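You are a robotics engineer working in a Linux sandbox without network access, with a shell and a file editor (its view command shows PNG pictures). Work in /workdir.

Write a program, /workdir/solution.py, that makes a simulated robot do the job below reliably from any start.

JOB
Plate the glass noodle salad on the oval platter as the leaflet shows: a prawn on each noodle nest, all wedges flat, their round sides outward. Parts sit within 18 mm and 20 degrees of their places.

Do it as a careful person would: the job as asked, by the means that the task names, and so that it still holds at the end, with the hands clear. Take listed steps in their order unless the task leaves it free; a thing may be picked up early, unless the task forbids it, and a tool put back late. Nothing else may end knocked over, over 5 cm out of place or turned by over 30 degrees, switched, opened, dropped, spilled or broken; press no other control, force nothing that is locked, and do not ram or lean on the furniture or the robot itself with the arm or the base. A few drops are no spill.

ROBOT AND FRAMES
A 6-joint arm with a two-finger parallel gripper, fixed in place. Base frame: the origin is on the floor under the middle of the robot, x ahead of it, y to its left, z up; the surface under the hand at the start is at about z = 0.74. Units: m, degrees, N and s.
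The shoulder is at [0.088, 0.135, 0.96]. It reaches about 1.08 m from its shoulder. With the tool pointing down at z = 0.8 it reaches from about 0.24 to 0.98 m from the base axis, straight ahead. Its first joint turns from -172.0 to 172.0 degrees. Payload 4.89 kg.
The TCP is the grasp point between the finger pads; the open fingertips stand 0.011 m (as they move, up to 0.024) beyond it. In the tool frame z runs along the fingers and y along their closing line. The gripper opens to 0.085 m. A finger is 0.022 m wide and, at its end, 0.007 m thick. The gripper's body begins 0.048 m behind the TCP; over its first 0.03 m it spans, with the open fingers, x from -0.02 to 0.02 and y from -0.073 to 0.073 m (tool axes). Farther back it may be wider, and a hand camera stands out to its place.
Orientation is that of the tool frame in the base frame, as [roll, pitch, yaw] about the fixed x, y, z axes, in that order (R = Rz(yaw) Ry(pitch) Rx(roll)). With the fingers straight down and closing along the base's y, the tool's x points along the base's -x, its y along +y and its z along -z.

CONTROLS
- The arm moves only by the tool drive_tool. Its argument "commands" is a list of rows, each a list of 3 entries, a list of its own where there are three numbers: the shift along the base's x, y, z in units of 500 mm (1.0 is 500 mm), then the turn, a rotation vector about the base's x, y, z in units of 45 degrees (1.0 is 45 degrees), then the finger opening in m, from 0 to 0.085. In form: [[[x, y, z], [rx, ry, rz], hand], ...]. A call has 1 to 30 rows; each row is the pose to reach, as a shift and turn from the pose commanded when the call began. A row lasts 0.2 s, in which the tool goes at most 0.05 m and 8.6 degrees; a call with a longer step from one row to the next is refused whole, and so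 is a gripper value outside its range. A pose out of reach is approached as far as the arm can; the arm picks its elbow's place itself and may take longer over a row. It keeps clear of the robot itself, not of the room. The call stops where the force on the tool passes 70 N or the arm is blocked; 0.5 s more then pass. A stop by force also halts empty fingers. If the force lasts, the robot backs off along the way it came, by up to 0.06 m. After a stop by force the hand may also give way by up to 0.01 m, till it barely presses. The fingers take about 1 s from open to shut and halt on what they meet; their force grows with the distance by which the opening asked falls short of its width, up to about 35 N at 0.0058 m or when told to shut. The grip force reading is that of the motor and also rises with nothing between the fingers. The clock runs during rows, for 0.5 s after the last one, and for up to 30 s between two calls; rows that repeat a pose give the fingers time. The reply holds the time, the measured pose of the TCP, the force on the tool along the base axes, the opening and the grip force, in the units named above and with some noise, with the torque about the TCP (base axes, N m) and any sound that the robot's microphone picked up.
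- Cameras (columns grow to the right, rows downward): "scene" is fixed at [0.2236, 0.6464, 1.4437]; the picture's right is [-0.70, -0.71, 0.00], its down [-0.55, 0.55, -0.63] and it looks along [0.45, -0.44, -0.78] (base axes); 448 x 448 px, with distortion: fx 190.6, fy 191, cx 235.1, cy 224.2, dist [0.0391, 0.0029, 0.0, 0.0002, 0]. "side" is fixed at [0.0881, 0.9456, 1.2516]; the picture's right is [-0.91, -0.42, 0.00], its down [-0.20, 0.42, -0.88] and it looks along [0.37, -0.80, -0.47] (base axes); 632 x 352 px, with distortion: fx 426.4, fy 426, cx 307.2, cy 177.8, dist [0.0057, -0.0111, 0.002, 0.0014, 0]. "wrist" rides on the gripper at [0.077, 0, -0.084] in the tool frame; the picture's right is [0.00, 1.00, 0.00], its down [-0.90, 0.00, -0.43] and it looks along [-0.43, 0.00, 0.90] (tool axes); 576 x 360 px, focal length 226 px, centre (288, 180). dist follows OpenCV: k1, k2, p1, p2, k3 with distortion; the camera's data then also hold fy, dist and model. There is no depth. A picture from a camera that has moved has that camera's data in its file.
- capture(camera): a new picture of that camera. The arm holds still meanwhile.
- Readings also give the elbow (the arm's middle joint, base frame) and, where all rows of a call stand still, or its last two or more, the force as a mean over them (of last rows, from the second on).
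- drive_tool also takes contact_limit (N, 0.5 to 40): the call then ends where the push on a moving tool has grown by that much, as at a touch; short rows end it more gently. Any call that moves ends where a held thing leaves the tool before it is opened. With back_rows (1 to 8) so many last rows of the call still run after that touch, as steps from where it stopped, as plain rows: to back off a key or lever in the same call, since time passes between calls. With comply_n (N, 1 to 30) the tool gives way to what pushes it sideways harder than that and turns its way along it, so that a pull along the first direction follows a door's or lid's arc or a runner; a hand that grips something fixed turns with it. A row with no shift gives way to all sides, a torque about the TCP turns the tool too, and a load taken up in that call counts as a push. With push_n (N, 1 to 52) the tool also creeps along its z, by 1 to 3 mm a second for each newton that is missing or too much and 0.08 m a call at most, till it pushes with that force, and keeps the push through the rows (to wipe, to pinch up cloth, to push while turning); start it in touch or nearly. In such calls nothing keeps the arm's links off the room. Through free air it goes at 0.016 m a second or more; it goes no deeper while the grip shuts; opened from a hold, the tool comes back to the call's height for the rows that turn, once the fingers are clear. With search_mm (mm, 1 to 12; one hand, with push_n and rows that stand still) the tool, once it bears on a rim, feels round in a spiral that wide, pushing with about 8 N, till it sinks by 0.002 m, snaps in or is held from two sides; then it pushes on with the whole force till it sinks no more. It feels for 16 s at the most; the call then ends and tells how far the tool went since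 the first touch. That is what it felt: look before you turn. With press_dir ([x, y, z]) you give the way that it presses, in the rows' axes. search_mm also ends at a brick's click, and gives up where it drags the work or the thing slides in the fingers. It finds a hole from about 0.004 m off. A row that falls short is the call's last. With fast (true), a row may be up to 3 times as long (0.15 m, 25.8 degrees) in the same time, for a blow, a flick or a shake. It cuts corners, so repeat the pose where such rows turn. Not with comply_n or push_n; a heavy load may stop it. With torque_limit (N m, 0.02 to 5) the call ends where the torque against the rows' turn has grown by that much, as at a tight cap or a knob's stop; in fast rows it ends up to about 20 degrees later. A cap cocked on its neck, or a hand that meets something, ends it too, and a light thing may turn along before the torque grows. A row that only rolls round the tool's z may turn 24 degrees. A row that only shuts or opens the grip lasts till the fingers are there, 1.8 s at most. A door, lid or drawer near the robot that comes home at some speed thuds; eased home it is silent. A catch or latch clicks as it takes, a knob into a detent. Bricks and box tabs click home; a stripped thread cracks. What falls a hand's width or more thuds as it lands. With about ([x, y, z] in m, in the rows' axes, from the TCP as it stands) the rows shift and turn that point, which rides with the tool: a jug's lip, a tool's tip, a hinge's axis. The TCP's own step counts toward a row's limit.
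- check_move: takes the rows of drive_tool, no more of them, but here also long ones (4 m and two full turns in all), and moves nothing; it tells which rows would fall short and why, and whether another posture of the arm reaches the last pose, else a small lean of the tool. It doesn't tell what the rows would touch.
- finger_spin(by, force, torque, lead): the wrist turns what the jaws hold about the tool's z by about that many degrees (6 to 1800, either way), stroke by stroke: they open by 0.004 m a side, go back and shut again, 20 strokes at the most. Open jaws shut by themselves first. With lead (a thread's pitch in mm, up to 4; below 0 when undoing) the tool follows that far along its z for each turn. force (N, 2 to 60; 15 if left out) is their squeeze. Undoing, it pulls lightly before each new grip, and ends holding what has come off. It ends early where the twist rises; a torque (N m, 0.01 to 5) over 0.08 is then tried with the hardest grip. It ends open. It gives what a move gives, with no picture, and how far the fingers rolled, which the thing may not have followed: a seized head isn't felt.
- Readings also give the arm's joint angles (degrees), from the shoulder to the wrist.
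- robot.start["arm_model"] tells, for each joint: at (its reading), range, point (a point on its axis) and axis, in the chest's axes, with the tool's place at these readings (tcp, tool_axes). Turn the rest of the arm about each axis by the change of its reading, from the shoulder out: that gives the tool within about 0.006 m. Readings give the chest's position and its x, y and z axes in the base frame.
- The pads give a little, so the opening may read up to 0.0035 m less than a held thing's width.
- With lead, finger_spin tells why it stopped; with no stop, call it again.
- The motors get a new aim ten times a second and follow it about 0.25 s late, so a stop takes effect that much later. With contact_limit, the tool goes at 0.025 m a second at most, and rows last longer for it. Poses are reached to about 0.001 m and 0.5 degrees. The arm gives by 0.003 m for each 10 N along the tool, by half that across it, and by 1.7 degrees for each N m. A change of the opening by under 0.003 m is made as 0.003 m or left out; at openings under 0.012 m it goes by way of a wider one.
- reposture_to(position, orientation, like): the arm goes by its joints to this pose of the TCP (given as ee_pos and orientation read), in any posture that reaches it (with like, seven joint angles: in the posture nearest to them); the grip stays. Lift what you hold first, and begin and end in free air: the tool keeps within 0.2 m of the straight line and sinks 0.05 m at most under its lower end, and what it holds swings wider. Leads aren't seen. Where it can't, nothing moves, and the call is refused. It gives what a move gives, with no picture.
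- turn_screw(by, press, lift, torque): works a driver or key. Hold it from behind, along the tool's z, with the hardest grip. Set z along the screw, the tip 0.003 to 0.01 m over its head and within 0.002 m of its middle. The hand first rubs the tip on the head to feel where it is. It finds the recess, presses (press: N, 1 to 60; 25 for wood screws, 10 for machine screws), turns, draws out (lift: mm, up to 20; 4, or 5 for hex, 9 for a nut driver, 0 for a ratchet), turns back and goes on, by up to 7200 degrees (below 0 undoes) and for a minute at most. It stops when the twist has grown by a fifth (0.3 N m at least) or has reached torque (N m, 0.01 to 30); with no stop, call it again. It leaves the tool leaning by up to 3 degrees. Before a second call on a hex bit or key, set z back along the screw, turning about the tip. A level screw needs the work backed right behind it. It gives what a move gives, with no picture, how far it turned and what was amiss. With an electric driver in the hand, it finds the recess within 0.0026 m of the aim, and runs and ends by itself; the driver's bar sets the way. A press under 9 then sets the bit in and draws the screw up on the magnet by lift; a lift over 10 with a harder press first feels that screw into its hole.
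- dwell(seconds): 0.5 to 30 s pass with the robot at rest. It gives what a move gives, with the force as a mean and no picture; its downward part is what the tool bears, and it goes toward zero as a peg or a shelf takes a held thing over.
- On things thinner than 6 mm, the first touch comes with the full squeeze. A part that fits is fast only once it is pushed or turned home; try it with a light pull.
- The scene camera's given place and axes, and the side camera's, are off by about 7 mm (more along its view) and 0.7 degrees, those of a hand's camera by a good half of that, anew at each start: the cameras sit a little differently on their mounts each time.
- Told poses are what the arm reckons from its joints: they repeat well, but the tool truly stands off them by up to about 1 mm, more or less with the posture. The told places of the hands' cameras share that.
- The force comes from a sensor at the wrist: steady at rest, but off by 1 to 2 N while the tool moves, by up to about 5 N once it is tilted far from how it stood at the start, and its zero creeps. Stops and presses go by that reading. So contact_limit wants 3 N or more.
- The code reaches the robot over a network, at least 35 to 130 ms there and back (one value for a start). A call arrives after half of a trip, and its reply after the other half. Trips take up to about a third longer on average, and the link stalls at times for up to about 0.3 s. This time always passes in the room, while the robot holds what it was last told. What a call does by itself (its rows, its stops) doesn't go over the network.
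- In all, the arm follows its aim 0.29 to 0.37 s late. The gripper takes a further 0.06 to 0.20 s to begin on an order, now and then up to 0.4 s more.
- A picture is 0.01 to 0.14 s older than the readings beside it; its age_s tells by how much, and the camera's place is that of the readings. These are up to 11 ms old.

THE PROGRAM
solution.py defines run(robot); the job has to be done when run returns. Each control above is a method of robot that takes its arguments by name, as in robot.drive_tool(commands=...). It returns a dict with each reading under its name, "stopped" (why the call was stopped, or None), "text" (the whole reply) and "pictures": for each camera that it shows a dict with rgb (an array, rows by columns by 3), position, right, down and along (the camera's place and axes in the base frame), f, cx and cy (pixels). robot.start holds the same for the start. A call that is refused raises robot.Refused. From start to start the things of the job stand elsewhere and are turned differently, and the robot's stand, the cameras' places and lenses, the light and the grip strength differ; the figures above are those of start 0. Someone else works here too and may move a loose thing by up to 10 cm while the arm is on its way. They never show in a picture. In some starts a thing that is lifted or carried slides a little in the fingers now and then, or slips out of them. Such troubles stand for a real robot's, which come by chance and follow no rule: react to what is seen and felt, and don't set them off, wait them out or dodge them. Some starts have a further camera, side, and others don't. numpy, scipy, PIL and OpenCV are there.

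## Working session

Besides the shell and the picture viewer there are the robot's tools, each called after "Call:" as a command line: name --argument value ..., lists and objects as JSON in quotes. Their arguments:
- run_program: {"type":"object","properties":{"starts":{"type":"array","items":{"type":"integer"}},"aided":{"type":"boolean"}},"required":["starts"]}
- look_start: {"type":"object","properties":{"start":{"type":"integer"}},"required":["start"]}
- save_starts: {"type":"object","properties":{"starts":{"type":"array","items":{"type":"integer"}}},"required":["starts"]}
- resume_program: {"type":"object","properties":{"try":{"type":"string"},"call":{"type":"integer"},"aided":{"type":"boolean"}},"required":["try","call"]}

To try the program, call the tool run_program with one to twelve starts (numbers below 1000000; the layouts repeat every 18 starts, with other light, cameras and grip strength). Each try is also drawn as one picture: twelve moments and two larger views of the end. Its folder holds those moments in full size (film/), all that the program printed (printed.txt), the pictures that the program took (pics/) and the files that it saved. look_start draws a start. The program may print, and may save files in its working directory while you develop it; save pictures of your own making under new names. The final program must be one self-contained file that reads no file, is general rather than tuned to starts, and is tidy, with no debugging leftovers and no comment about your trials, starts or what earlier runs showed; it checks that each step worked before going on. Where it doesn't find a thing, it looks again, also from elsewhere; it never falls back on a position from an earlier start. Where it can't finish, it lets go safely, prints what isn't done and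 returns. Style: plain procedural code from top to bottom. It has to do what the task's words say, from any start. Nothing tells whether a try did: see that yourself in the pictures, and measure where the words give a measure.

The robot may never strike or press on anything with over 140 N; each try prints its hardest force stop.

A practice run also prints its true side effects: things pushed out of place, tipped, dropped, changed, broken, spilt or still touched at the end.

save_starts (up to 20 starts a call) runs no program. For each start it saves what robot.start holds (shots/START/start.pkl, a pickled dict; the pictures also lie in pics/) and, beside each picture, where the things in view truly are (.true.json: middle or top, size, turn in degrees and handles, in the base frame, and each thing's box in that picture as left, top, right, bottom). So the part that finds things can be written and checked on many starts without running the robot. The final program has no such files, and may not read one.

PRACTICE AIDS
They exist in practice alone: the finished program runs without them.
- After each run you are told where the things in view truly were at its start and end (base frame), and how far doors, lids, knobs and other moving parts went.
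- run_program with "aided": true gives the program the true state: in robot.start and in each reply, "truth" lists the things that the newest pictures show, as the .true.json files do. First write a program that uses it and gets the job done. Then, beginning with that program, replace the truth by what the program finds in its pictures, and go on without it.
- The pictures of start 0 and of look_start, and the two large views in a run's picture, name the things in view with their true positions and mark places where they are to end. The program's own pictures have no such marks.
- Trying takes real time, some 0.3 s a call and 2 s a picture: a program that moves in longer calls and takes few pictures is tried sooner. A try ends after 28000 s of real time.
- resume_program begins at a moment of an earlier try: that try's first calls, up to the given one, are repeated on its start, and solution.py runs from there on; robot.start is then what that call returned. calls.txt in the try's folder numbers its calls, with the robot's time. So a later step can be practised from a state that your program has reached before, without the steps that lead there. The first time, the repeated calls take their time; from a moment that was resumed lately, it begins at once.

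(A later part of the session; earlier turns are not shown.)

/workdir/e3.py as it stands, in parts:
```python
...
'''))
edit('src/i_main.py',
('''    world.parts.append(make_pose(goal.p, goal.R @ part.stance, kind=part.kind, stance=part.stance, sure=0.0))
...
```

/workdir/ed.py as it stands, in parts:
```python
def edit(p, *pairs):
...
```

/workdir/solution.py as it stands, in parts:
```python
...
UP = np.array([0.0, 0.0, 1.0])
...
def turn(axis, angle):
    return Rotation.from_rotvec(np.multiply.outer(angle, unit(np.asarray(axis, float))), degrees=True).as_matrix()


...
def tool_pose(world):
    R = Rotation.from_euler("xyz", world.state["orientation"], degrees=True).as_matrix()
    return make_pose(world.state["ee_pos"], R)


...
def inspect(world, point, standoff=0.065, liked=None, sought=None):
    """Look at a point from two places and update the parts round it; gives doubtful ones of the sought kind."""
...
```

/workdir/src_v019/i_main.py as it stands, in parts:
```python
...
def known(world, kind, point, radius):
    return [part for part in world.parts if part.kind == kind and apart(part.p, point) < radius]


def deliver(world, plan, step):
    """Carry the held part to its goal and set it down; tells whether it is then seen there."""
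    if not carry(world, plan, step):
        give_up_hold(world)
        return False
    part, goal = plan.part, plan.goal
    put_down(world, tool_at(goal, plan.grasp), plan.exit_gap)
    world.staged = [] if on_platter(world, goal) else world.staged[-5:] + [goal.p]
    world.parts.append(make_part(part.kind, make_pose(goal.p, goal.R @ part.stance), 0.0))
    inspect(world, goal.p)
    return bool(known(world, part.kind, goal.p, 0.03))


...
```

```bash
cd /workdir && cat src/h_grasp.py src/z_trace.py
```

```text
# ---------------------------------------------------------------- planning a move

# For a part that lies flat: the heights over its underside between which the pads bear on it, and those for the tips.
HOLD_HEIGHTS = {"nest": ((0.010, 0.018), (0.005, 0.008, 0.0115)), "prawn": ((0.004, 0.010), (0.002, 0.004)),
                "bowl": ((0.012, 0.024), (0.007, 0.0115))}
HOLD_HEIGHTS.update(dict.fromkeys(WEDGES, ((0.0, 0.013), (0.0025, 0.005, 0.008, 0.0107))))
TIPPED = 56  # a standing part that is let go at this lean falls flat
FLIPPED = {"prawn": 110, "nest": 122}  # and one that is upside down falls on its other side
# Soft food is dented when the jaws are sent much more than a millimetre under its width, so they close by small steps.
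GRIP_STEP = 0.0004
# By kind: the grip force that is enough, and how far under the part's width the jaws are sent at first and at most.
SQUEEZE = {"nest": (0.8, 0.0008, 0.006), "prawn": (0.8, 0.0, 0.006), "bowl": (10.0, 0.003, 0.006)}
SQUEEZE.update(dict.fromkeys(WEDGES, (0.8, 0.0004, 0.004)))


def resting(part):
    """A part's frame with z up as it lies, and its body in that frame."""
    return make_pose(part.p, part.R @ part.stance.T), BODY[part.kind] @ part.stance.T


def closing_ways(part):
    """Directions in which the fingers may close on a part, in its resting frame, each with its cost."""
    if part.kind == "tomato" and is_upright(part):
        return [(0, 0.0), (180, 0.0)]
    if is_standing(part) or part.kind in WEDGES:
        return [(0, 0.0), (180, 0.0), (90, 5.0), (-90, 5.0)]
    return [(angle, 1.5 * abs(np.sin(np.radians(angle))) * (part.kind == "prawn")) for angle in range(0, 360, 15)]


def hold_heights(part, level):
    """The heights between which the pads bear on a part that is widest at a level, and those for the tips."""
    if is_upright(part):
        return HOLD_HEIGHTS[part.kind]
    tips = np.unique(np.maximum(level + np.array([0.0015, -0.001, -0.004, -0.007]), 0.0016))
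    return (max(level - 0.004, 0.0), max(level + 0.004, 0.005)), tips


def grasps(world, part, roll):
    """Ways to hold a part, as tool poses in its resting frame, the best first; roll leans the pads on its sides."""
    frame, body = resting(part)
    bottom = body[:, 2].min()
    now = yaw_and_lean(world, tool_pose(world))[0]
    pitches = [0, 12, -12, 24, -24, 35, -35] + [46, -46, 51, -51, 60, -60, 71, -71] * (not is_upright(part))
    options = []
    for angle, way_cost in closing_ways(part):
        spin = turn(UP, angle)
        spots = body @ spin
        sides = [spots[sign * spots[:, 1] > (sign * spots[:, 1]).max() - 0.0003].mean(0) for sign in (-1, 1)]
        width, middle = np.ptp(spots[:, 1]), np.mean(sides, axis=0)
        (low, high), tip_heights = hold_heights(part, middle[2] - bottom)
        bearings = np.array([[[side[0], side[1], bottom + z] for z in np.linspace(low, high, 27)] for side in sides])
        twist = abs(yaw_and_lean(world, make_pose(frame.p, frame.R @ spin @ DOWN))[0] - now)
        for pitch in pitches:
            R = turn([1, 0, 0], roll) @ turn([0, 1, 0], pitch) @ DOWN
            for height, offset in grid(tip_heights, np.arange(-0.012, 0.0121, 0.004)):
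                tip = np.array([middle[0] + offset, middle[1], bottom + height + 0.011 * abs(R[2, 0])])
                on_pad = (bearings - tip) @ R
                overlap = ((np.abs(on_pad[..., 0]) < 0.0085) & (on_pad[..., 2] < 0)).mean(1).min() * (high - low)
                if overlap > 0.0019:
                    cost = way_cost + abs(pitch) / 8 + 150 * abs(offset) + 0.012 / overlap + 40 * height + twist / 200
                    options.append(make_pose(spin @ (tip - tip_of(width) * R[:, 2]), spin @ R, width=width, cost=cost))
    return sorted(options, key=lambda grasp: grasp.cost)


def tool_at(frame, grasp):
    return make_pose(posed(frame, grasp.p), frame.R @ grasp.R)


def away_from(pose):
    """The way up along which the pads slide past what is between them."""
    return unit(UP - pose.R[2, 1] * pose.R[:, 1])


def access(world, pose, width, load, parts, gaps):
    """The widest of the gaps with which the fingers get to the pose and away again, or None."""
    if (headroom(world, pose, hand_points(width), parts) < 0.0004
            or headroom(world, aloft(world, pose, np.r_[hand_points(width), load]), load, parts) < 0.004):
        return None
    for gap in gaps:
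        if all(headroom(world, shifted(pose, back * away_from(pose)), hand_points(gap), parts) > 0.0004
               for back in (0.0, 0.01, 0.04)):
            return gap
    return None


def release_at(world, part, grasp, goals):
    """The first of the goals at which a part held so can be let go, and the fingers' gap for that; or None."""
    load, others = local(grasp, resting(part)[1]), all_but(world, part)
    for goal in goals:
        gap = access(world, tool_at(goal, grasp), grasp.width, load, others, grasp.width + np.array([0.008, 0.005]))
        if gap is not None:
            return goal, gap
    return None


def plan_move(world, part, goals, roll=0):
    """The best way to bring a part's resting frame to one of the goals, or None.

    At the goal the fingers have to stand side by side, so that neither is under the part, and not to lie too flat.
    """
    frame, body = resting(part)
    ups, costs = np.array([goal.R[2] for goal in goals]), np.array([goal.cost for goal in goals])
    best = None
    for grasp in grasps(world, part, roll) if goals else ():
        if best is not None and grasp.cost > best.cost:
            break
        pick = tool_at(frame, grasp)
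        suited = (np.abs(ups @ grasp.R[:, 1]) < 0.245) & (ups @ grasp.R[:, 2] < -0.3)
        failures = sum(abs(pick.R[:, 1] @ old.R[:, 1]) > 0.9 for old in failures_at(world, part))
        if failures > 1 or not suited.any():
            continue
        gaps = grasp.width + np.array([0.013, 0.009, 0.006])
        entry_gap = access(world, pick, grasp.width, local(grasp, body), all_but(world, part), gaps)
        if entry_gap is None:
            continue
        snug = headroom(world, pick, hand_points(entry_gap), []) < 0.0018
        cost = grasp.cost + 200 * (gaps[0] - entry_gap) + snug + 3 * failures
        suited &= cost + costs < (np.inf if best is None else best.cost)
        release = release_at(world, part, grasp, [goals[k] for k in np.flatnonzero(suited)])
        if release is not None:
            best = SimpleNamespace(part=part, grasp=grasp, pick=pick, entry_gap=entry_gap, snug=snug,
                                   goal=release[0], exit_gap=release[1], cost=cost + release[0].cost)
    return best


def plan_drag(world, part):
    """The pose of the shut fingers on top of a hemmed-in part and a shift after which it can be gripped, or None."""
    frame, body, others = resting(part)[0], posed(part, BODY[part.kind]), all_but(world, part)
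    crown = body[body[:, 2] > body[:, 2].max() - 0.001].mean(0)
    holds = grasps(world, part, 0)[:40]

    def sunk(points):
        floors = [support(world, points), furniture(world, points, 0.012), parts_height(others, points, 0.0)]
        return np.sum(points[:, 2] < np.max(floors, axis=0) - 0.003)

    def is_free(pose, gap):
        return access(world, pose, gap, hand_points(gap), others, [gap]) is not None

    for spare, length, angle in grid([0.02, 0.01], [0.015, 0.03, 0.045], np.arange(0, 360, 15)):
        shift = length * turn(UP, angle)[:, 0]
        if (all(sunk(body + share * shift) <= sunk(body) for share in (0.2, 0.4, 0.7, 1.0))
                and any(is_free(tool_at(shifted(frame, shift), hold), hold.width + spare) for hold in holds)):
            for yaw in heading(part.p) + np.array([0, 30, -30, 60, -60, 90]):
                pose = make_pose(crown + tip_of(0.0) * UP, turn(UP, yaw) @ DOWN)
                if all(is_free(shifted(pose, share * shift), 0.0) for share in (0.0, 0.5, 1.0)):
                    return pose, shift
    return None


def failures_at(world, part):
    """The tool poses from which a part lying about here has not come along."""
    return [pick for pick in world.failed if apart(pick.p, part.p) < 0.025]


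def all_but(world, part):
    return [other for other in world.parts if other is not part and not rides_on(other, part)]


def has_room(world, body, parts):
    """Whether a body can be set there without landing on anything but its support."""
    return (body[:, 2].min() > parts_height(parts, body, 0.0005).max() - 0.002
            and not furniture(world, body, 0.012).any())


def usable(world, part, goals):
    """The goals that have room for a part, the best first."""
    frame, body = resting(part)
    goals = [goal for goal in goals if has_room(world, posed(goal, body), all_but(world, part))]
    return sorted(goals, key=lambda goal: goal.cost + angle_between(goal.R, frame.R) / 360)


def place_of(world, step):
    """The pose that a step of the recipe asks for; that of a prawn is drawn toward the middle of its nest."""
    kind, x, y, yaw = step
    p = posed(world.platter, [x, y, SIZE[kind][2] / 2 + (kind == "prawn") * SIZE["nest"][2]])
    for part in world.parts:
        if kind == "prawn" and part.kind == "nest" and apart(part.p, p) < 0.015:
            p = at_height((part.p + p) / 2, max(p[2], part.p[2] + (SIZE["nest"][2] + SIZE["prawn"][2]) / 2))
    return make_pose(p, world.platter.R @ turn(UP, yaw))


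def final_goals(world, part, step):
    """Poses for a part's resting frame at its place: any turn for a round part, and a little aside if need be."""
    if step is None or not is_upright(part):
        return []
    place = place_of(world, step)
    yaws = range(0, 360, 15) if part.kind in ROUND else [0]
    outward = unit(at_height(place.p - world.platter.p, 0.0))
    shifts = [(0.0, 0 * UP)] + [(500 * way, way * turn(UP, angle) @ outward)
                                for way in (0.003, 0.006) for angle in range(0, 360, 90)]
    return usable(world, part, [make_pose(place.p + shift + 0.0005 * UP, place.R @ turn(UP, yaw), cost=cost)
                                for cost, shift in shifts for yaw in yaws])


def righting_turns(part):
    """Turns of a tumbled part's resting frame after which it falls flat, right side up, when it is let go."""
    if not is_standing(part):
        return [turn(axis, FLIPPED[part.kind]) for axis in COMPASS[::2]]
    return turn([1, 0, 0], [-TIPPED, TIPPED] if part.kind in WEDGES else [-TIPPED])


def free_spots(world, part, shunned):
    """Flat spots with room for a part and the hand, away from the shunned ones: roomy ones in easy reach first."""
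    spots = posed(world.table, grid(np.arange(world.near + 0.07, 0.25, 0.015), np.arange(-0.5, 0.5, 0.015), [0.0]))
    spots = spots[oval_size(local(world.platter, spots)) > RIM]
    strain = np.abs(np.hypot(spots[:, 0], spots[:, 1]) - 0.62)
    order = np.argsort(np.linalg.norm(spots - part.p, axis=1) + 3 * strain)
    others, free = all_but(world, part), []
    for room, berth, most_strain in ((0.05, 0.08, 0.18), (0.04, 0.05, 0.23), (0.03, 0.03, 0.28)):
        around = np.r_[ring(room / 2, 0.0, 12), ring(room, 0.0, 16)]
        for spot in spots[order[strain[order] < most_strain]]:
            if len(free) < 4 and all(apart(spot, other) > 0.07 for other in free + shunned):
                levels = support(world, spot + around)
                if (np.ptp(levels) < 1e-4 and not parts_height(others, spot + around, 0.015).any()
                        and not furniture(world, spot + around, berth).any()):
                    free.append(at_height(spot, levels[0]))
    return free


def staging_goals(world, part, righting=False):
    """Poses on free spots from which a part can be gripped anew: righted, or as it lies but on a spot not yet tried."""
    free = free_spots(world, part, [] if righting else world.staged)
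    goals = []
    for lean in righting_turns(part) if righting else [np.eye(3)]:
        for rise in (0.001, 0.003, 0.006) if righting else (0.0005,):
            lift = (rise - (resting(part)[1] @ lean[2]).min()) * UP
            goals += [make_pose(spot + lift, R, cost=0.3 * rank + 200 * rise)
                      for rank, spot in enumerate(free) for R in turn(UP, np.arange(0, 360, 30)) @ lean]
    return usable(world, part, goals)


import pickle, time
LOG = SimpleNamespace(looks=[], held=[], t0=time.time())
def fmt(a):
    if isinstance(a, (np.ndarray, list)) and len(a) and not isinstance(a[0], str): return str(np.round(np.asarray(a, float), 4).tolist())
    return str(round(float(a), 4)) if isinstance(a, (float, np.floating)) else str(a)
LOG.lines=[]
_print=print
def print(*a):
    LOG.lines.append(' '.join(map(str,a)))
    if not str(a[0]).startswith('.') or 'time' in str(a[0]): _print(*a)
def trace(*a): print('.', *map(fmt, a))
def show(q):
    t = ''
    T = [t for t in LOG.world.state.get('truth') or [] if q.kind in t['name'] and apart(np.array(t['centre']), q.p) < .02]
    if T: t = f" err{np.round((q.p - T[0]['centre']) * 1e3).astype(int).tolist()},{wrap(heading(q.R[:, 0]) - T[0]['yaw']) * (q.kind not in ROUND):.0f},t{T[0]['tilt']}"
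    return f"{q.kind}{np.round(q.p * 1e3).astype(int).tolist()} y{heading(q.R[:, 0]):.0f} t{tilt_of(q.R):.0f}{'F' if q.R[2, 2] < -.5 else ''} s{q.sure:.2f}{t}"
def trace_parts(name, parts): print('.', name, ' | '.join(map(show, parts)))
def trace_look(world, point, views, found):
    LOG.looks.append((point, [v.picture for v in views], world.state.get('truth'), world.platter))
    trace_parts(f'look{len(LOG.looks) - 1}', sorted(found, key=lambda q: apart(q.p, point))[:7])
def trace_plan(part, plan):
    if plan is None: return print('. no plan')
    print(f". plan {part.kind} cost {plan.cost:.1f} width {plan.grasp.width:.4f} entry {plan.entry_gap:.4f} snug {plan.snug} lean {tilt_of(plan.pick.R):.0f} rel {fmt(plan.grasp.p)} goal {fmt(plan.goal.p)} {'' if on_platter(LOG.world, plan.goal) else 'STAGE'}")
def trace_held(world, plan, score):
    tool = tool_pose(world); frame = carried_along(make_pose(0 * UP, np.eye(3)), plan.grasp, tool)
    T = [t for t in world.state.get('truth') or [] if plan.part.kind in t['name'] and np.linalg.norm(np.array(t['centre']) - frame.p) < .03]
    true = T and f"true {fmt(np.round((T[0]['centre'] - frame.p) @ tool.R * 1e3, 1))} y{wrap(T[0]['yaw'] - heading(frame.R[:, 0])):.0f} t{T[0]['tilt']}"
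    print(f". held {plan.part.kind} {score and round(score, 2)} f{world.state['grip_force']} {true}")
def trace_start(world): LOG.world = world
def trace_world(world):
    LOG.survey = dict({k: v for k, v in vars(world).items() if k not in ('robot', 'views')}, pictures=[v.picture for v in world.views])
    LOG.survey = pickle.loads(pickle.dumps(LOG.survey))
    print('. table', fmt([heading(world.table.R[:, 0]), world.near, world.far, world.right, world.left]), 'boards', [fmt(b.half * 2) for b in world.boards], 'leaflet', world.leaflet and fmt(world.leaflet.p))
def trace_end(world):
    for step in RECIPE:
        pl = place_of(world, step)
        for q in world.parts:
            if q.kind == step[0] and apart(q.p, pl.p) < .025: print('. end', step, np.round(local(world.platter, q.p)[:2] * 1e3, 1), round(wrap(heading(q.R[:, 0]) - heading(pl.R[:, 0]))) * (q.kind not in ROUND), round(tilt_of(q.R)), round(q.sure, 2), world.tries[step])
    print('. time', world.state['time'], 'real', round(time.time() - LOG.t0))
_run = run
def run(robot):
    try: _run(robot)
    finally: open('trace.txt','w').write('\n'.join(LOG.lines)+'\n'); pickle.dump(dict(survey=getattr(LOG, 'survey', None), looks=LOG.looks, held=LOG.held), open('log.pkl', 'wb'))
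```

```bash
cd /workdir && cat ed.py && python3 - <<'EOF'
from ed import edit
edit('src/i_main.py',
('''    inspect(world, goal.p)
    return bool(known(world, part.kind, goal.p, 0.03))
''','''    for yaw in (0, 90):
        inspect(world, goal.p, liked=turn(UP, yaw) @ tool_pose(world).R)
        if known(world, part.kind, goal.p, 0.03):
            return True
    return False
'''))
EOF
./build.sh && python3 -c "import ast;ast.parse(open('solution.py').read())" && grep -n "for yaw in (0, 90)" -A5 solution.py
```

```text
def edit(p, *pairs):
    s=open(p).read()
    for a,b in pairs:
        if isinstance(a,tuple):
            i=s.index(a[0]); j=s.index(a[1],i) if a[1] else len(s); s=s[:i]+b+s[j:]
        else:
            assert s.count(a)==1,(p,a,s.count(a)); s=s.replace(a,b)
    open(p,'w').write(s)
1647:    for yaw in (0, 90):
1648-        inspect(world, goal.p, liked=turn(UP, yaw) @ tool_pose(world).R)
1649-        if known(world, part.kind, goal.p, 0.03):
1650-            return True
1651-    return False
1652-
```

Call:
run_program --starts '[127,128,131,133,136,137,139,140,142]' --aided false

```text
start 127: the program ran to its end; ended at 936 s after 576 calls; force stops 0; side effects: none; picture: runs/020_start127/film.png
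truly, at the start (base frame, m): oval platter middle [0.36, 0.506, 0.751], turned -43.0 degrees; glass noodle nest middle [0.554, 0.39, 0.763], turned -47.0 degrees; prawn middle [0.294, 0.239, 0.747], turned 81.0 degrees; glass noodle nest middle [0.486, 0.305, 0.763], turned -148.0 degrees; prawn middle [0.511, 0.232, 0.757], turned -125.0 degrees; glass noodle nest middle [0.594, 0.079, 0.753], turned -139.0 degrees; prawn middle [0.734, 0.191, 0.747], turned 23.0 degrees; tomato wedge middle [0.148, 0.43, 0.746], turned -45.0 degrees; onion wedge middle [-0.007, 0.652, 0.756], turned -32.0 degrees; tomato wedge middle [0.092, 0.624, 0.756], turned -62.0 degrees; onion wedge middle [0.074, 0.675, 0.756], turned 45.0 degrees; tomato wedge middle [0.146, 0.678, 0.756], turned -28.0 degrees; onion wedge middle [0.078, 0.731, 0.756], turned -145.0 degrees; tomato wedge middle [-0.086, 0.754, 0.746], turned -60.0 degrees; onion wedge middle [0.049, 0.848, 0.746], turned 49.0 degrees; lime wedge middle [0.601, 0.198, 0.756], turned -62.0 degrees
truly, at the end (base frame, m): oval platter middle [0.36, 0.506, 0.751], turned -43.0 degrees; glass noodle nest middle [0.319, 0.546, 0.759], turned -45.0 degrees; prawn middle [0.403, 0.467, 0.779], turned 34.0 degrees; glass noodle nest middle [0.36, 0.507, 0.759], turned -178.0 degrees; prawn middle [0.362, 0.507, 0.779], turned -3.0 degrees; glass noodle nest middle [0.403, 0.467, 0.759], turned -137.0 degrees; prawn middle [0.32, 0.547, 0.779], turned -45.0 degrees; tomato wedge middle [0.267, 0.518, 0.752], turned 137.0 degrees; onion wedge middle [0.42, 0.533, 0.752], turned -43.0 degrees; tomato wedge middle [0.34, 0.444, 0.752], turned 137.0 degrees; onion wedge middle [0.342, 0.601, 0.752], turned -44.0 degrees; tomato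 wedge middle [0.302, 0.48, 0.752], turned 137.0 degrees; onion wedge middle [0.384, 0.568, 0.752], turned -43.0 degrees; tomato wedge middle [0.38, 0.413, 0.752], turned 137.0 degrees; onion wedge middle [0.456, 0.495, 0.752], turned -43.0 degrees; lime wedge middle [0.433, 0.41, 0.752], turned -133.0 degrees
. time 935.8 real 839

start 128: the program ran to its end; ended at 917 s after 595 calls; force stops 0; side effects: none; picture: runs/020_start128/film.png
truly, at the start (base frame, m): oval platter middle [0.516, 0.084, 0.751], turned -86.0 degrees; glass noodle nest middle [0.338, -0.145, 0.763], turned -146.0 degrees; prawn middle [0.574, -0.176, 0.757], turned 122.0 degrees; glass noodle nest middle [0.456, -0.196, 0.763], turned -64.0 degrees; prawn middle [0.524, -0.272, 0.757], turned 116.0 degrees; glass noodle nest middle [0.691, -0.312, 0.753], turned -162.0 degrees; prawn middle [0.657, -0.144, 0.752], turned 90.0 degrees; tomato wedge middle [0.332, 0.064, 0.746], turned 145.0 degrees; onion wedge middle [0.39, 0.461, 0.756], turned 35.0 degrees; tomato wedge middle [0.452, 0.33, 0.756], turned -107.0 degrees; onion wedge middle [0.441, 0.39, 0.756], turned 29.0 degrees; tomato wedge middle [0.537, 0.357, 0.756], turned 43.0 degrees; onion wedge middle [0.528, 0.42, 0.756], turned -107.0 degrees; tomato wedge middle [0.758, 0.439, 0.746], turned 116.0 degrees; onion wedge middle [0.6, 0.462, 0.756], turned -173.0 degrees; lime wedge middle [0.481, -0.345, 0.756], turned 113.0 degrees
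truly, at the end (base frame, m): oval platter middle [0.516, 0.084, 0.751], turned -86.0 degrees; glass noodle nest middle [0.511, 0.142, 0.759], turned -137.0 degrees; prawn middle [0.518, 0.028, 0.779], turned -6.0 degrees; glass noodle nest middle [0.517, 0.084, 0.759], turned -29.0 degrees; prawn middle [0.512, 0.145, 0.779], turned -86.0 degrees; glass noodle nest middle [0.519, 0.026, 0.759], turned -157.0 degrees; prawn middle [0.515, 0.086, 0.779], turned -40.0 degrees; tomato wedge middle [0.453, 0.158, 0.752], turned 94.0 degrees; onion wedge middle [0.577, 0.012, 0.752], turned -86.0 degrees; tomato wedge middle [0.454, 0.107, 0.752], turned 94.0 degrees; onion wedge middle [0.565, 0.167, 0.752], turned -86.0 degrees; tomato wedge middle [0.457, 0.053, 0.752], turned 94.0 degrees; onion wedge middle [0.573, 0.115, 0.752], turned -86.0 degrees; tomato wedge middle [0.466, 0.002, 0.752], turned 94.0 degrees; onion wedge middle [0.577, 0.063, 0.752], turned -86.0 degrees; lime wedge middle [0.548, -0.031, 0.752], turned -176.0 degrees
The nest did not come up.
. time 917.2 real 879

start 131: the program ran to its end; ended at 931 s after 590 calls; force stops 0; side effects: none; picture: runs/020_start131/film.png
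truly, at the start (base frame, m): oval platter middle [0.549, 0.031, 0.751], turned -88.0 degrees; glass noodle nest middle [0.361, -0.235, 0.763], turned -15.0 degrees; prawn middle [0.347, -0.385, 0.757], turned -122.0 degrees; glass noodle nest middle [0.49, -0.23, 0.763], turned -107.0 degrees; prawn middle [0.532, -0.316, 0.757], turned 4.0 degrees; glass noodle nest middle [0.623, -0.212, 0.763], turned 92.0 degrees; prawn middle [0.367, -0.105, 0.747], turned -39.0 degrees; tomato wedge middle [0.376, 0.106, 0.746], turned 92.0 degrees; onion wedge middle [0.359, 0.394, 0.756], turned -41.0 degrees; tomato wedge middle [0.452, 0.28, 0.756], turned -107.0 degrees; onion wedge middle [0.452, 0.37, 0.756], turned -90.0 degrees; tomato wedge middle [0.528, 0.28, 0.756], turned -73.0 degrees; onion wedge middle [0.499, 0.351, 0.756], turned -172.0 degrees; tomato wedge middle [0.601, 0.312, 0.756], turned 10.0 degrees; onion wedge middle [0.629, 0.484, 0.746], turned -157.0 degrees; lime wedge middle [0.515, -0.385, 0.756], turned -107.0 degrees
truly, at the end (base frame, m): oval platter middle [0.549, 0.031, 0.751], turned -88.0 degrees; glass noodle nest middle [0.551, -0.027, 0.759], turned -14.0 degrees; prawn middle [0.547, 0.089, 0.779], turned -89.0 degrees; glass noodle nest middle [0.549, 0.032, 0.759], turned -149.0 degrees; prawn middle [0.55, 0.033, 0.779], turned -50.0 degrees; glass noodle nest middle [0.545, 0.089, 0.759], turned 95.0 degrees; prawn middle [0.552, -0.026, 0.779], turned -8.0 degrees; tomato wedge middle [0.489, 0.109, 0.752], turned 93.0 degrees; onion wedge middle [0.611, 0.008, 0.752], turned -88.0 degrees; tomato wedge middle [0.489, 0.056, 0.752], turned 92.0 degrees; onion wedge middle [0.608, 0.059, 0.752], turned -88.0 degrees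; tomato wedge middle [0.491, 0.003, 0.752], turned 92.0 degrees; onion wedge middle [0.603, 0.11, 0.752], turned -88.0 degrees; tomato wedge middle [0.497, -0.049, 0.752], turned 92.0 degrees; onion wedge middle [0.609, -0.045, 0.752], turned -88.0 degrees; lime wedge middle [0.575, -0.085, 0.752], turned -178.0 degrees
. time 930.5 real 876

start 133: the program ran to its end; ended at 890 s after 583 calls; force stops 0; side effects: none; picture: runs/020_start133/film.png
truly, at the start (base frame, m): oval platter middle [0.57, 0.126, 0.751], turned -94.0 degrees; glass noodle nest middle [0.656, -0.273, 0.763], turned -118.0 degrees; prawn middle [0.375, -0.031, 0.747], turned 98.0 degrees; glass noodle nest middle [0.54, -0.13, 0.763], turned -107.0 degrees; prawn middle [0.493, -0.215, 0.757], turned -67.0 degrees; glass noodle nest middle [0.664, -0.102, 0.763], turned 164.0 degrees; prawn middle [0.664, -0.352, 0.747], turned -82.0 degrees; tomato wedge middle [0.373, 0.442, 0.751], turned -77.0 degrees; onion wedge middle [0.432, 0.491, 0.756], turned 96.0 degrees; tomato wedge middle [0.513, 0.394, 0.756], turned -154.0 degrees; onion wedge middle [0.503, 0.465, 0.756], turned -88.0 degrees; tomato wedge middle [0.582, 0.377, 0.756], turned -71.0 degrees; onion wedge middle [0.579, 0.467, 0.756], turned -105.0 degrees; tomato wedge middle [0.382, 0.197, 0.746], turned -102.0 degrees; onion wedge middle [0.684, 0.449, 0.756], turned 122.0 degrees; lime wedge middle [0.565, -0.285, 0.756], turned -107.0 degrees
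truly, at the end (base frame, m): oval platter middle [0.57, 0.126, 0.751], turned -94.0 degrees; glass noodle nest middle [0.566, 0.07, 0.759], turned -122.0 degrees; prawn middle [0.564, 0.071, 0.779], turned -13.0 degrees; glass noodle nest middle [0.57, 0.128, 0.759], turned -64.0 degrees; prawn middle [0.57, 0.128, 0.779], turned -54.0 degrees; glass noodle nest middle [0.574, 0.185, 0.759], turned 160.0 degrees; prawn middle [0.574, 0.185, 0.779], turned -95.0 degrees; tomato wedge middle [0.508, 0.053, 0.752], turned 86.0 degrees; onion wedge middle [0.619, 0.046, 0.752], turned -93.0 degrees; tomato wedge middle [0.507, 0.104, 0.752], turned 86.0 degrees; onion wedge middle [0.626, 0.097, 0.752], turned -94.0 degrees; tomato wedge middle [0.511, 0.157, 0.752], turned 86.0 degrees; onion wedge middle [0.631, 0.15, 0.752], turned -94.0 degrees; tomato wedge middle [0.518, 0.209, 0.752], turned 87.0 degrees; onion wedge middle [0.63, 0.202, 0.752], turned -94.0 degrees; lime wedge middle [0.584, 0.008, 0.752], turned 176.0 degrees
. time 889.8 real 800

start 136: the program ran to its end; ended at 862 s after 560 calls; force stops 0; side effects: none; picture: runs/020_start136/film.png
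truly, at the start (base frame, m): oval platter middle [0.356, 0.611, 0.751], turned -50.0 degrees; glass noodle nest middle [0.547, 0.175, 0.763], turned -98.0 degrees; prawn middle [0.658, 0.196, 0.747], turned -117.0 degrees; glass noodle nest middle [0.509, 0.396, 0.763], turned -62.0 degrees; prawn middle [0.562, 0.336, 0.757], turned -45.0 degrees; glass noodle nest middle [0.351, 0.358, 0.753], turned -140.0 degrees; prawn middle [0.627, 0.452, 0.757], turned 111.0 degrees; tomato wedge middle [0.017, 0.957, 0.746], turned 26.0 degrees; onion wedge middle [-0.012, 0.684, 0.754], turned 9.0 degrees; tomato wedge middle [0.121, 0.73, 0.756], turned -62.0 degrees; onion wedge middle [0.058, 0.793, 0.756], turned -45.0 degrees; tomato wedge middle [0.175, 0.783, 0.756], turned -28.0 degrees; onion wedge middle [0.101, 0.819, 0.756], turned 48.0 degrees; tomato wedge middle [-0.089, 0.805, 0.746], turned 60.0 degrees; onion wedge middle [0.106, 0.992, 0.746], turned -79.0 degrees; lime wedge middle [0.636, 0.304, 0.756], turned -62.0 degrees
truly, at the end (base frame, m): oval platter middle [0.356, 0.611, 0.751], turned -50.0 degrees; glass noodle nest middle [0.395, 0.566, 0.759], turned -102.0 degrees; prawn middle [0.321, 0.657, 0.779], turned -49.0 degrees; glass noodle nest middle [0.356, 0.612, 0.759], turned -21.0 degrees; prawn middle [0.356, 0.613, 0.779], turned -10.0 degrees; glass noodle nest middle [0.32, 0.656, 0.759], turned -144.0 degrees; prawn middle [0.394, 0.568, 0.779], turned 30.0 degrees; tomato wedge middle [0.365, 0.516, 0.752], turned 131.0 degrees; onion wedge middle [0.417, 0.632, 0.752], turned -49.0 degrees; tomato wedge middle [0.263, 0.636, 0.752], turned 130.0 degrees; onion wedge middle [0.385, 0.671, 0.752], turned -49.0 degrees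; tomato wedge middle [0.294, 0.593, 0.752], turned 131.0 degrees; onion wedge middle [0.347, 0.709, 0.752], turned -50.0 degrees; tomato wedge middle [0.328, 0.553, 0.752], turned 131.0 degrees; onion wedge middle [0.449, 0.589, 0.752], turned -50.0 degrees; lime wedge middle [0.45, 0.536, 0.752], turned -139.0 degrees
. time 861.9 real 803

start 137: the program ran to its end; ended at 2158 s after 1301 calls; force stops 0; side effects: none; picture: runs/020_start137/film.png
truly, at the start (base frame, m): oval platter middle [0.407, 0.532, 0.751], turned -43.0 degrees; glass noodle nest middle [0.507, 0.149, 0.758], turned 144.0 degrees; prawn middle [0.776, 0.214, 0.747], turned -79.0 degrees; glass noodle nest middle [0.583, 0.309, 0.763], turned -36.0 degrees; prawn middle [0.633, 0.265, 0.757], turned -45.0 degrees; glass noodle nest middle [0.697, 0.396, 0.763], turned 67.0 degrees; prawn middle [0.678, 0.18, 0.757], turned 62.0 degrees; tomato wedge middle [0.488, 0.692, 0.746], turned -49.0 degrees; onion wedge middle [0.056, 0.7, 0.756], turned -92.0 degrees; tomato wedge middle [0.192, 0.659, 0.756], turned -62.0 degrees; onion wedge middle [0.129, 0.723, 0.756], turned -45.0 degrees; tomato wedge middle [0.246, 0.713, 0.756], turned -28.0 degrees; onion wedge middle [0.182, 0.776, 0.756], turned -62.0 degrees; tomato wedge middle [0.106, 0.887, 0.746], turned 166.0 degrees; onion wedge middle [0.41, 0.928, 0.746], turned 21.0 degrees; lime wedge middle [0.623, 0.207, 0.756], turned 130.0 degrees
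truly, at the end (base frame, m): oval platter middle [0.407, 0.532, 0.751], turned -43.0 degrees; glass noodle nest middle [0.45, 0.491, 0.759], turned 101.0 degrees; prawn middle [0.383, 0.598, 0.764], turned -57.0 degrees; glass noodle nest middle [0.367, 0.571, 0.759], turned -35.0 degrees; prawn middle [0.45, 0.491, 0.779], turned 36.0 degrees; glass noodle nest middle [0.408, 0.531, 0.759], turned 53.0 degrees; prawn middle [0.408, 0.531, 0.779], turned -3.0 degrees; tomato wedge middle [0.387, 0.469, 0.752], turned 137.0 degrees; onion wedge middle [0.503, 0.519, 0.752], turned -44.0 degrees; tomato wedge middle [0.314, 0.544, 0.752], turned 137.0 degrees; onion wedge middle [0.429, 0.593, 0.752], turned -43.0 degrees; tomato wedge middle [0.342, 0.499, 0.752], turned 142.0 degrees; onion wedge middle [0.39, 0.626, 0.752], turned -42.0 degrees; tomato wedge middle [0.426, 0.438, 0.752], turned 137.0 degrees; onion wedge middle [0.47, 0.558, 0.752], turned -43.0 degrees; lime wedge middle [0.509, 0.465, 0.752], turned -133.0 degrees
The bowl is not where it seemed to be.
The bowl did not get to its place.
Looking for another bowl.
The bowl is not where it seemed to be.
Looking for another prawn.
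The prawn is not where it seemed to be.
Looking for another prawn.
The prawn is not where it seemed to be.
The prawn is not where it seemed to be.
The prawn did not come up.
The prawn did not come up.
Looking for another prawn.
The prawn did not come up.
. time 2157.9 real 2152
Not done: the prawn at x = -0.058 m, y = 0.0 m on the platter.

start 139: the program ran to its end; ended at 1178 s after 713 calls; force stops 0; side effects: none; picture: runs/020_start139/film.png
truly, at the start (base frame, m): oval platter middle [0.509, 0.117, 0.751], turned -89.0 degrees; glass noodle nest middle [0.546, -0.245, 0.763], turned 53.0 degrees; prawn middle [0.265, -0.008, 0.747], turned 149.0 degrees; glass noodle nest middle [0.457, -0.125, 0.763], turned -32.0 degrees; prawn middle [0.435, -0.21, 0.757], turned -90.0 degrees; glass noodle nest middle [0.606, -0.351, 0.753], turned -43.0 degrees; prawn middle [0.504, -0.359, 0.747], turned -58.0 degrees; tomato wedge middle [0.32, 0.285, 0.746], turned -63.0 degrees; onion wedge middle [0.298, 0.507, 0.756], turned 86.0 degrees; tomato wedge middle [0.395, 0.394, 0.756], turned -99.0 degrees; onion wedge middle [0.402, 0.47, 0.756], turned -90.0 degrees; tomato wedge middle [0.478, 0.38, 0.756], turned -73.0 degrees; onion wedge middle [0.478, 0.47, 0.756], turned -107.0 degrees; tomato wedge middle [0.329, 0.167, 0.746], turned -41.0 degrees; onion wedge middle [0.259, 0.385, 0.746], turned 0.0 degrees; lime wedge middle [0.465, -0.285, 0.756], turned -107.0 degrees
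truly, at the end (base frame, m): oval platter middle [0.509, 0.117, 0.751], turned -89.0 degrees; glass noodle nest middle [0.51, 0.115, 0.759], turned 8.0 degrees; prawn middle [0.509, 0.176, 0.779], turned -89.0 degrees; glass noodle nest middle [0.51, 0.175, 0.759], turned -30.0 degrees; prawn middle [0.508, 0.059, 0.779], turned -11.0 degrees; glass noodle nest middle [0.51, 0.057, 0.759], turned -44.0 degrees; prawn middle [0.51, 0.117, 0.779], turned -51.0 degrees; tomato wedge middle [0.451, 0.195, 0.752], turned 90.0 degrees; onion wedge middle [0.564, 0.039, 0.752], turned -89.0 degrees; tomato wedge middle [0.448, 0.09, 0.752], turned 90.0 degrees; onion wedge middle [0.568, 0.144, 0.752], turned -90.0 degrees; tomato wedge middle [0.448, 0.142, 0.752], turned 90.0 degrees; onion wedge middle [0.564, 0.196, 0.752], turned -89.0 degrees; tomato wedge middle [0.452, 0.039, 0.752], turned 91.0 degrees; onion wedge middle [0.568, 0.091, 0.752], turned -90.0 degrees; lime wedge middle [0.531, -0.001, 0.752], turned -179.0 degrees
Looking for another prawn.
Looking for another tomato.
. time 1178.4 real 1216

start 140: the program ran to its end; ended at 941 s after 582 calls; force stops 0; side effects: none; picture: runs/020_start140/film.png
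truly, at the start (base frame, m): oval platter middle [0.494, 0.439, 0.751], turned 135.0 degrees; glass noodle nest middle [0.524, 0.148, 0.759], turned -21.0 degrees; prawn middle [0.381, 0.269, 0.747], turned -7.0 degrees; glass noodle nest middle [0.638, 0.261, 0.763], turned -109.0 degrees; prawn middle [0.709, 0.201, 0.757], turned -45.0 degrees; glass noodle nest middle [0.882, 0.278, 0.759], turned -97.0 degrees; prawn middle [0.823, 0.091, 0.747], turned -50.0 degrees; tomato wedge middle [0.122, 0.743, 0.746], turned -167.0 degrees; onion wedge middle [0.121, 0.582, 0.756], turned 120.0 degrees; tomato wedge middle [0.241, 0.603, 0.756], turned 64.0 degrees; onion wedge middle [0.206, 0.65, 0.756], turned -49.0 degrees; tomato wedge middle [0.304, 0.648, 0.756], turned -62.0 degrees; onion wedge middle [0.263, 0.699, 0.756], turned -66.0 degrees; tomato wedge middle [0.19, 0.822, 0.746], turned 29.0 degrees; onion wedge middle [0.538, 0.668, 0.746], turned 46.0 degrees; lime wedge middle [0.784, 0.17, 0.756], turned -62.0 degrees
truly, at the end (base frame, m): oval platter middle [0.494, 0.439, 0.751], turned 135.0 degrees; glass noodle nest middle [0.496, 0.438, 0.759], turned -65.0 degrees; prawn middle [0.535, 0.396, 0.779], turned 34.0 degrees; glass noodle nest middle [0.455, 0.48, 0.759], turned -109.0 degrees; prawn middle [0.495, 0.439, 0.779], turned -6.0 degrees; glass noodle nest middle [0.536, 0.397, 0.759], turned -99.0 degrees; prawn middle [0.455, 0.481, 0.779], turned -48.0 degrees; tomato wedge middle [0.47, 0.378, 0.752], turned 135.0 degrees; onion wedge middle [0.591, 0.423, 0.752], turned -45.0 degrees; tomato wedge middle [0.435, 0.415, 0.752], turned 135.0 degrees; onion wedge middle [0.556, 0.463, 0.752], turned -45.0 degrees; tomato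 wedge middle [0.402, 0.453, 0.752], turned 135.0 degrees; onion wedge middle [0.518, 0.499, 0.752], turned -45.0 degrees; tomato wedge middle [0.512, 0.343, 0.752], turned 135.0 degrees; onion wedge middle [0.48, 0.533, 0.752], turned -45.0 degrees; lime wedge middle [0.565, 0.34, 0.752], turned -135.0 degrees
. time 940.7 real 880

start 142: the program ran to its end; ended at 1510 s after 922 calls; force stops 0; side effects: dressing cup is still touched; picture: runs/020_start142/film.png
truly, at the start (base frame, m): oval platter middle [0.431, 0.137, 0.751], turned 149.0 degrees; glass noodle nest middle [0.291, -0.331, 0.76], turned -16.0 degrees; prawn middle [0.396, -0.337, 0.751], turned 101.0 degrees; glass noodle nest middle [0.44, -0.13, 0.763], turned -107.0 degrees; prawn middle [0.461, -0.195, 0.757], turned 177.0 degrees; glass noodle nest middle [0.569, -0.364, 0.753], turned 111.0 degrees; prawn middle [0.477, -0.377, 0.747], turned 120.0 degrees; tomato wedge middle [0.51, 0.593, 0.746], turned 144.0 degrees; onion wedge middle [0.299, 0.453, 0.756], turned -30.0 degrees; tomato wedge middle [0.402, 0.38, 0.756], turned -107.0 degrees; onion wedge middle [0.402, 0.47, 0.756], turned -90.0 degrees; tomato wedge middle [0.478, 0.38, 0.756], turned -73.0 degrees; onion wedge middle [0.453, 0.468, 0.756], turned -59.0 degrees; tomato wedge middle [0.403, 0.556, 0.746], turned -8.0 degrees; onion wedge middle [0.562, 0.375, 0.756], turned 78.0 degrees; lime wedge middle [0.454, -0.269, 0.756], turned 25.0 degrees
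truly, at the end (base frame, m): oval platter middle [0.431, 0.137, 0.751], turned 149.0 degrees; glass noodle nest middle [0.433, 0.136, 0.759], turned -50.0 degrees; prawn middle [0.434, 0.136, 0.779], turned 9.0 degrees; glass noodle nest middle [0.382, 0.166, 0.759], turned -107.0 degrees; prawn middle [0.484, 0.109, 0.779], turned 50.0 degrees; glass noodle nest middle [0.484, 0.108, 0.759], turned 80.0 degrees; prawn middle [0.385, 0.165, 0.779], turned -30.0 degrees; tomato wedge middle [0.47, 0.049, 0.752], turned 149.0 degrees; onion wedge middle [0.527, 0.146, 0.752], turned -31.0 degrees; tomato wedge middle [0.337, 0.128, 0.752], turned 149.0 degrees; onion wedge middle [0.486, 0.175, 0.752], turned -31.0 degrees; tomato wedge middle [0.38, 0.098, 0.752], turned 149.0 degrees; onion wedge middle [0.44, 0.203, 0.752], turned -31.0 degrees; tomato wedge middle [0.425, 0.072, 0.752], turned 149.0 degrees; onion wedge middle [0.394, 0.226, 0.752], turned -31.0 degrees; lime wedge middle [0.546, 0.097, 0.752], turned -121.0 degrees
The lime is not where it seemed to be.
The bowl did not get to its place.
Looking for another bowl.
Looking for another bowl.
. time 1509.5 real 1574
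Not done: the bowl at x = -0.115 m, y = 0.0 m on the platter.
```

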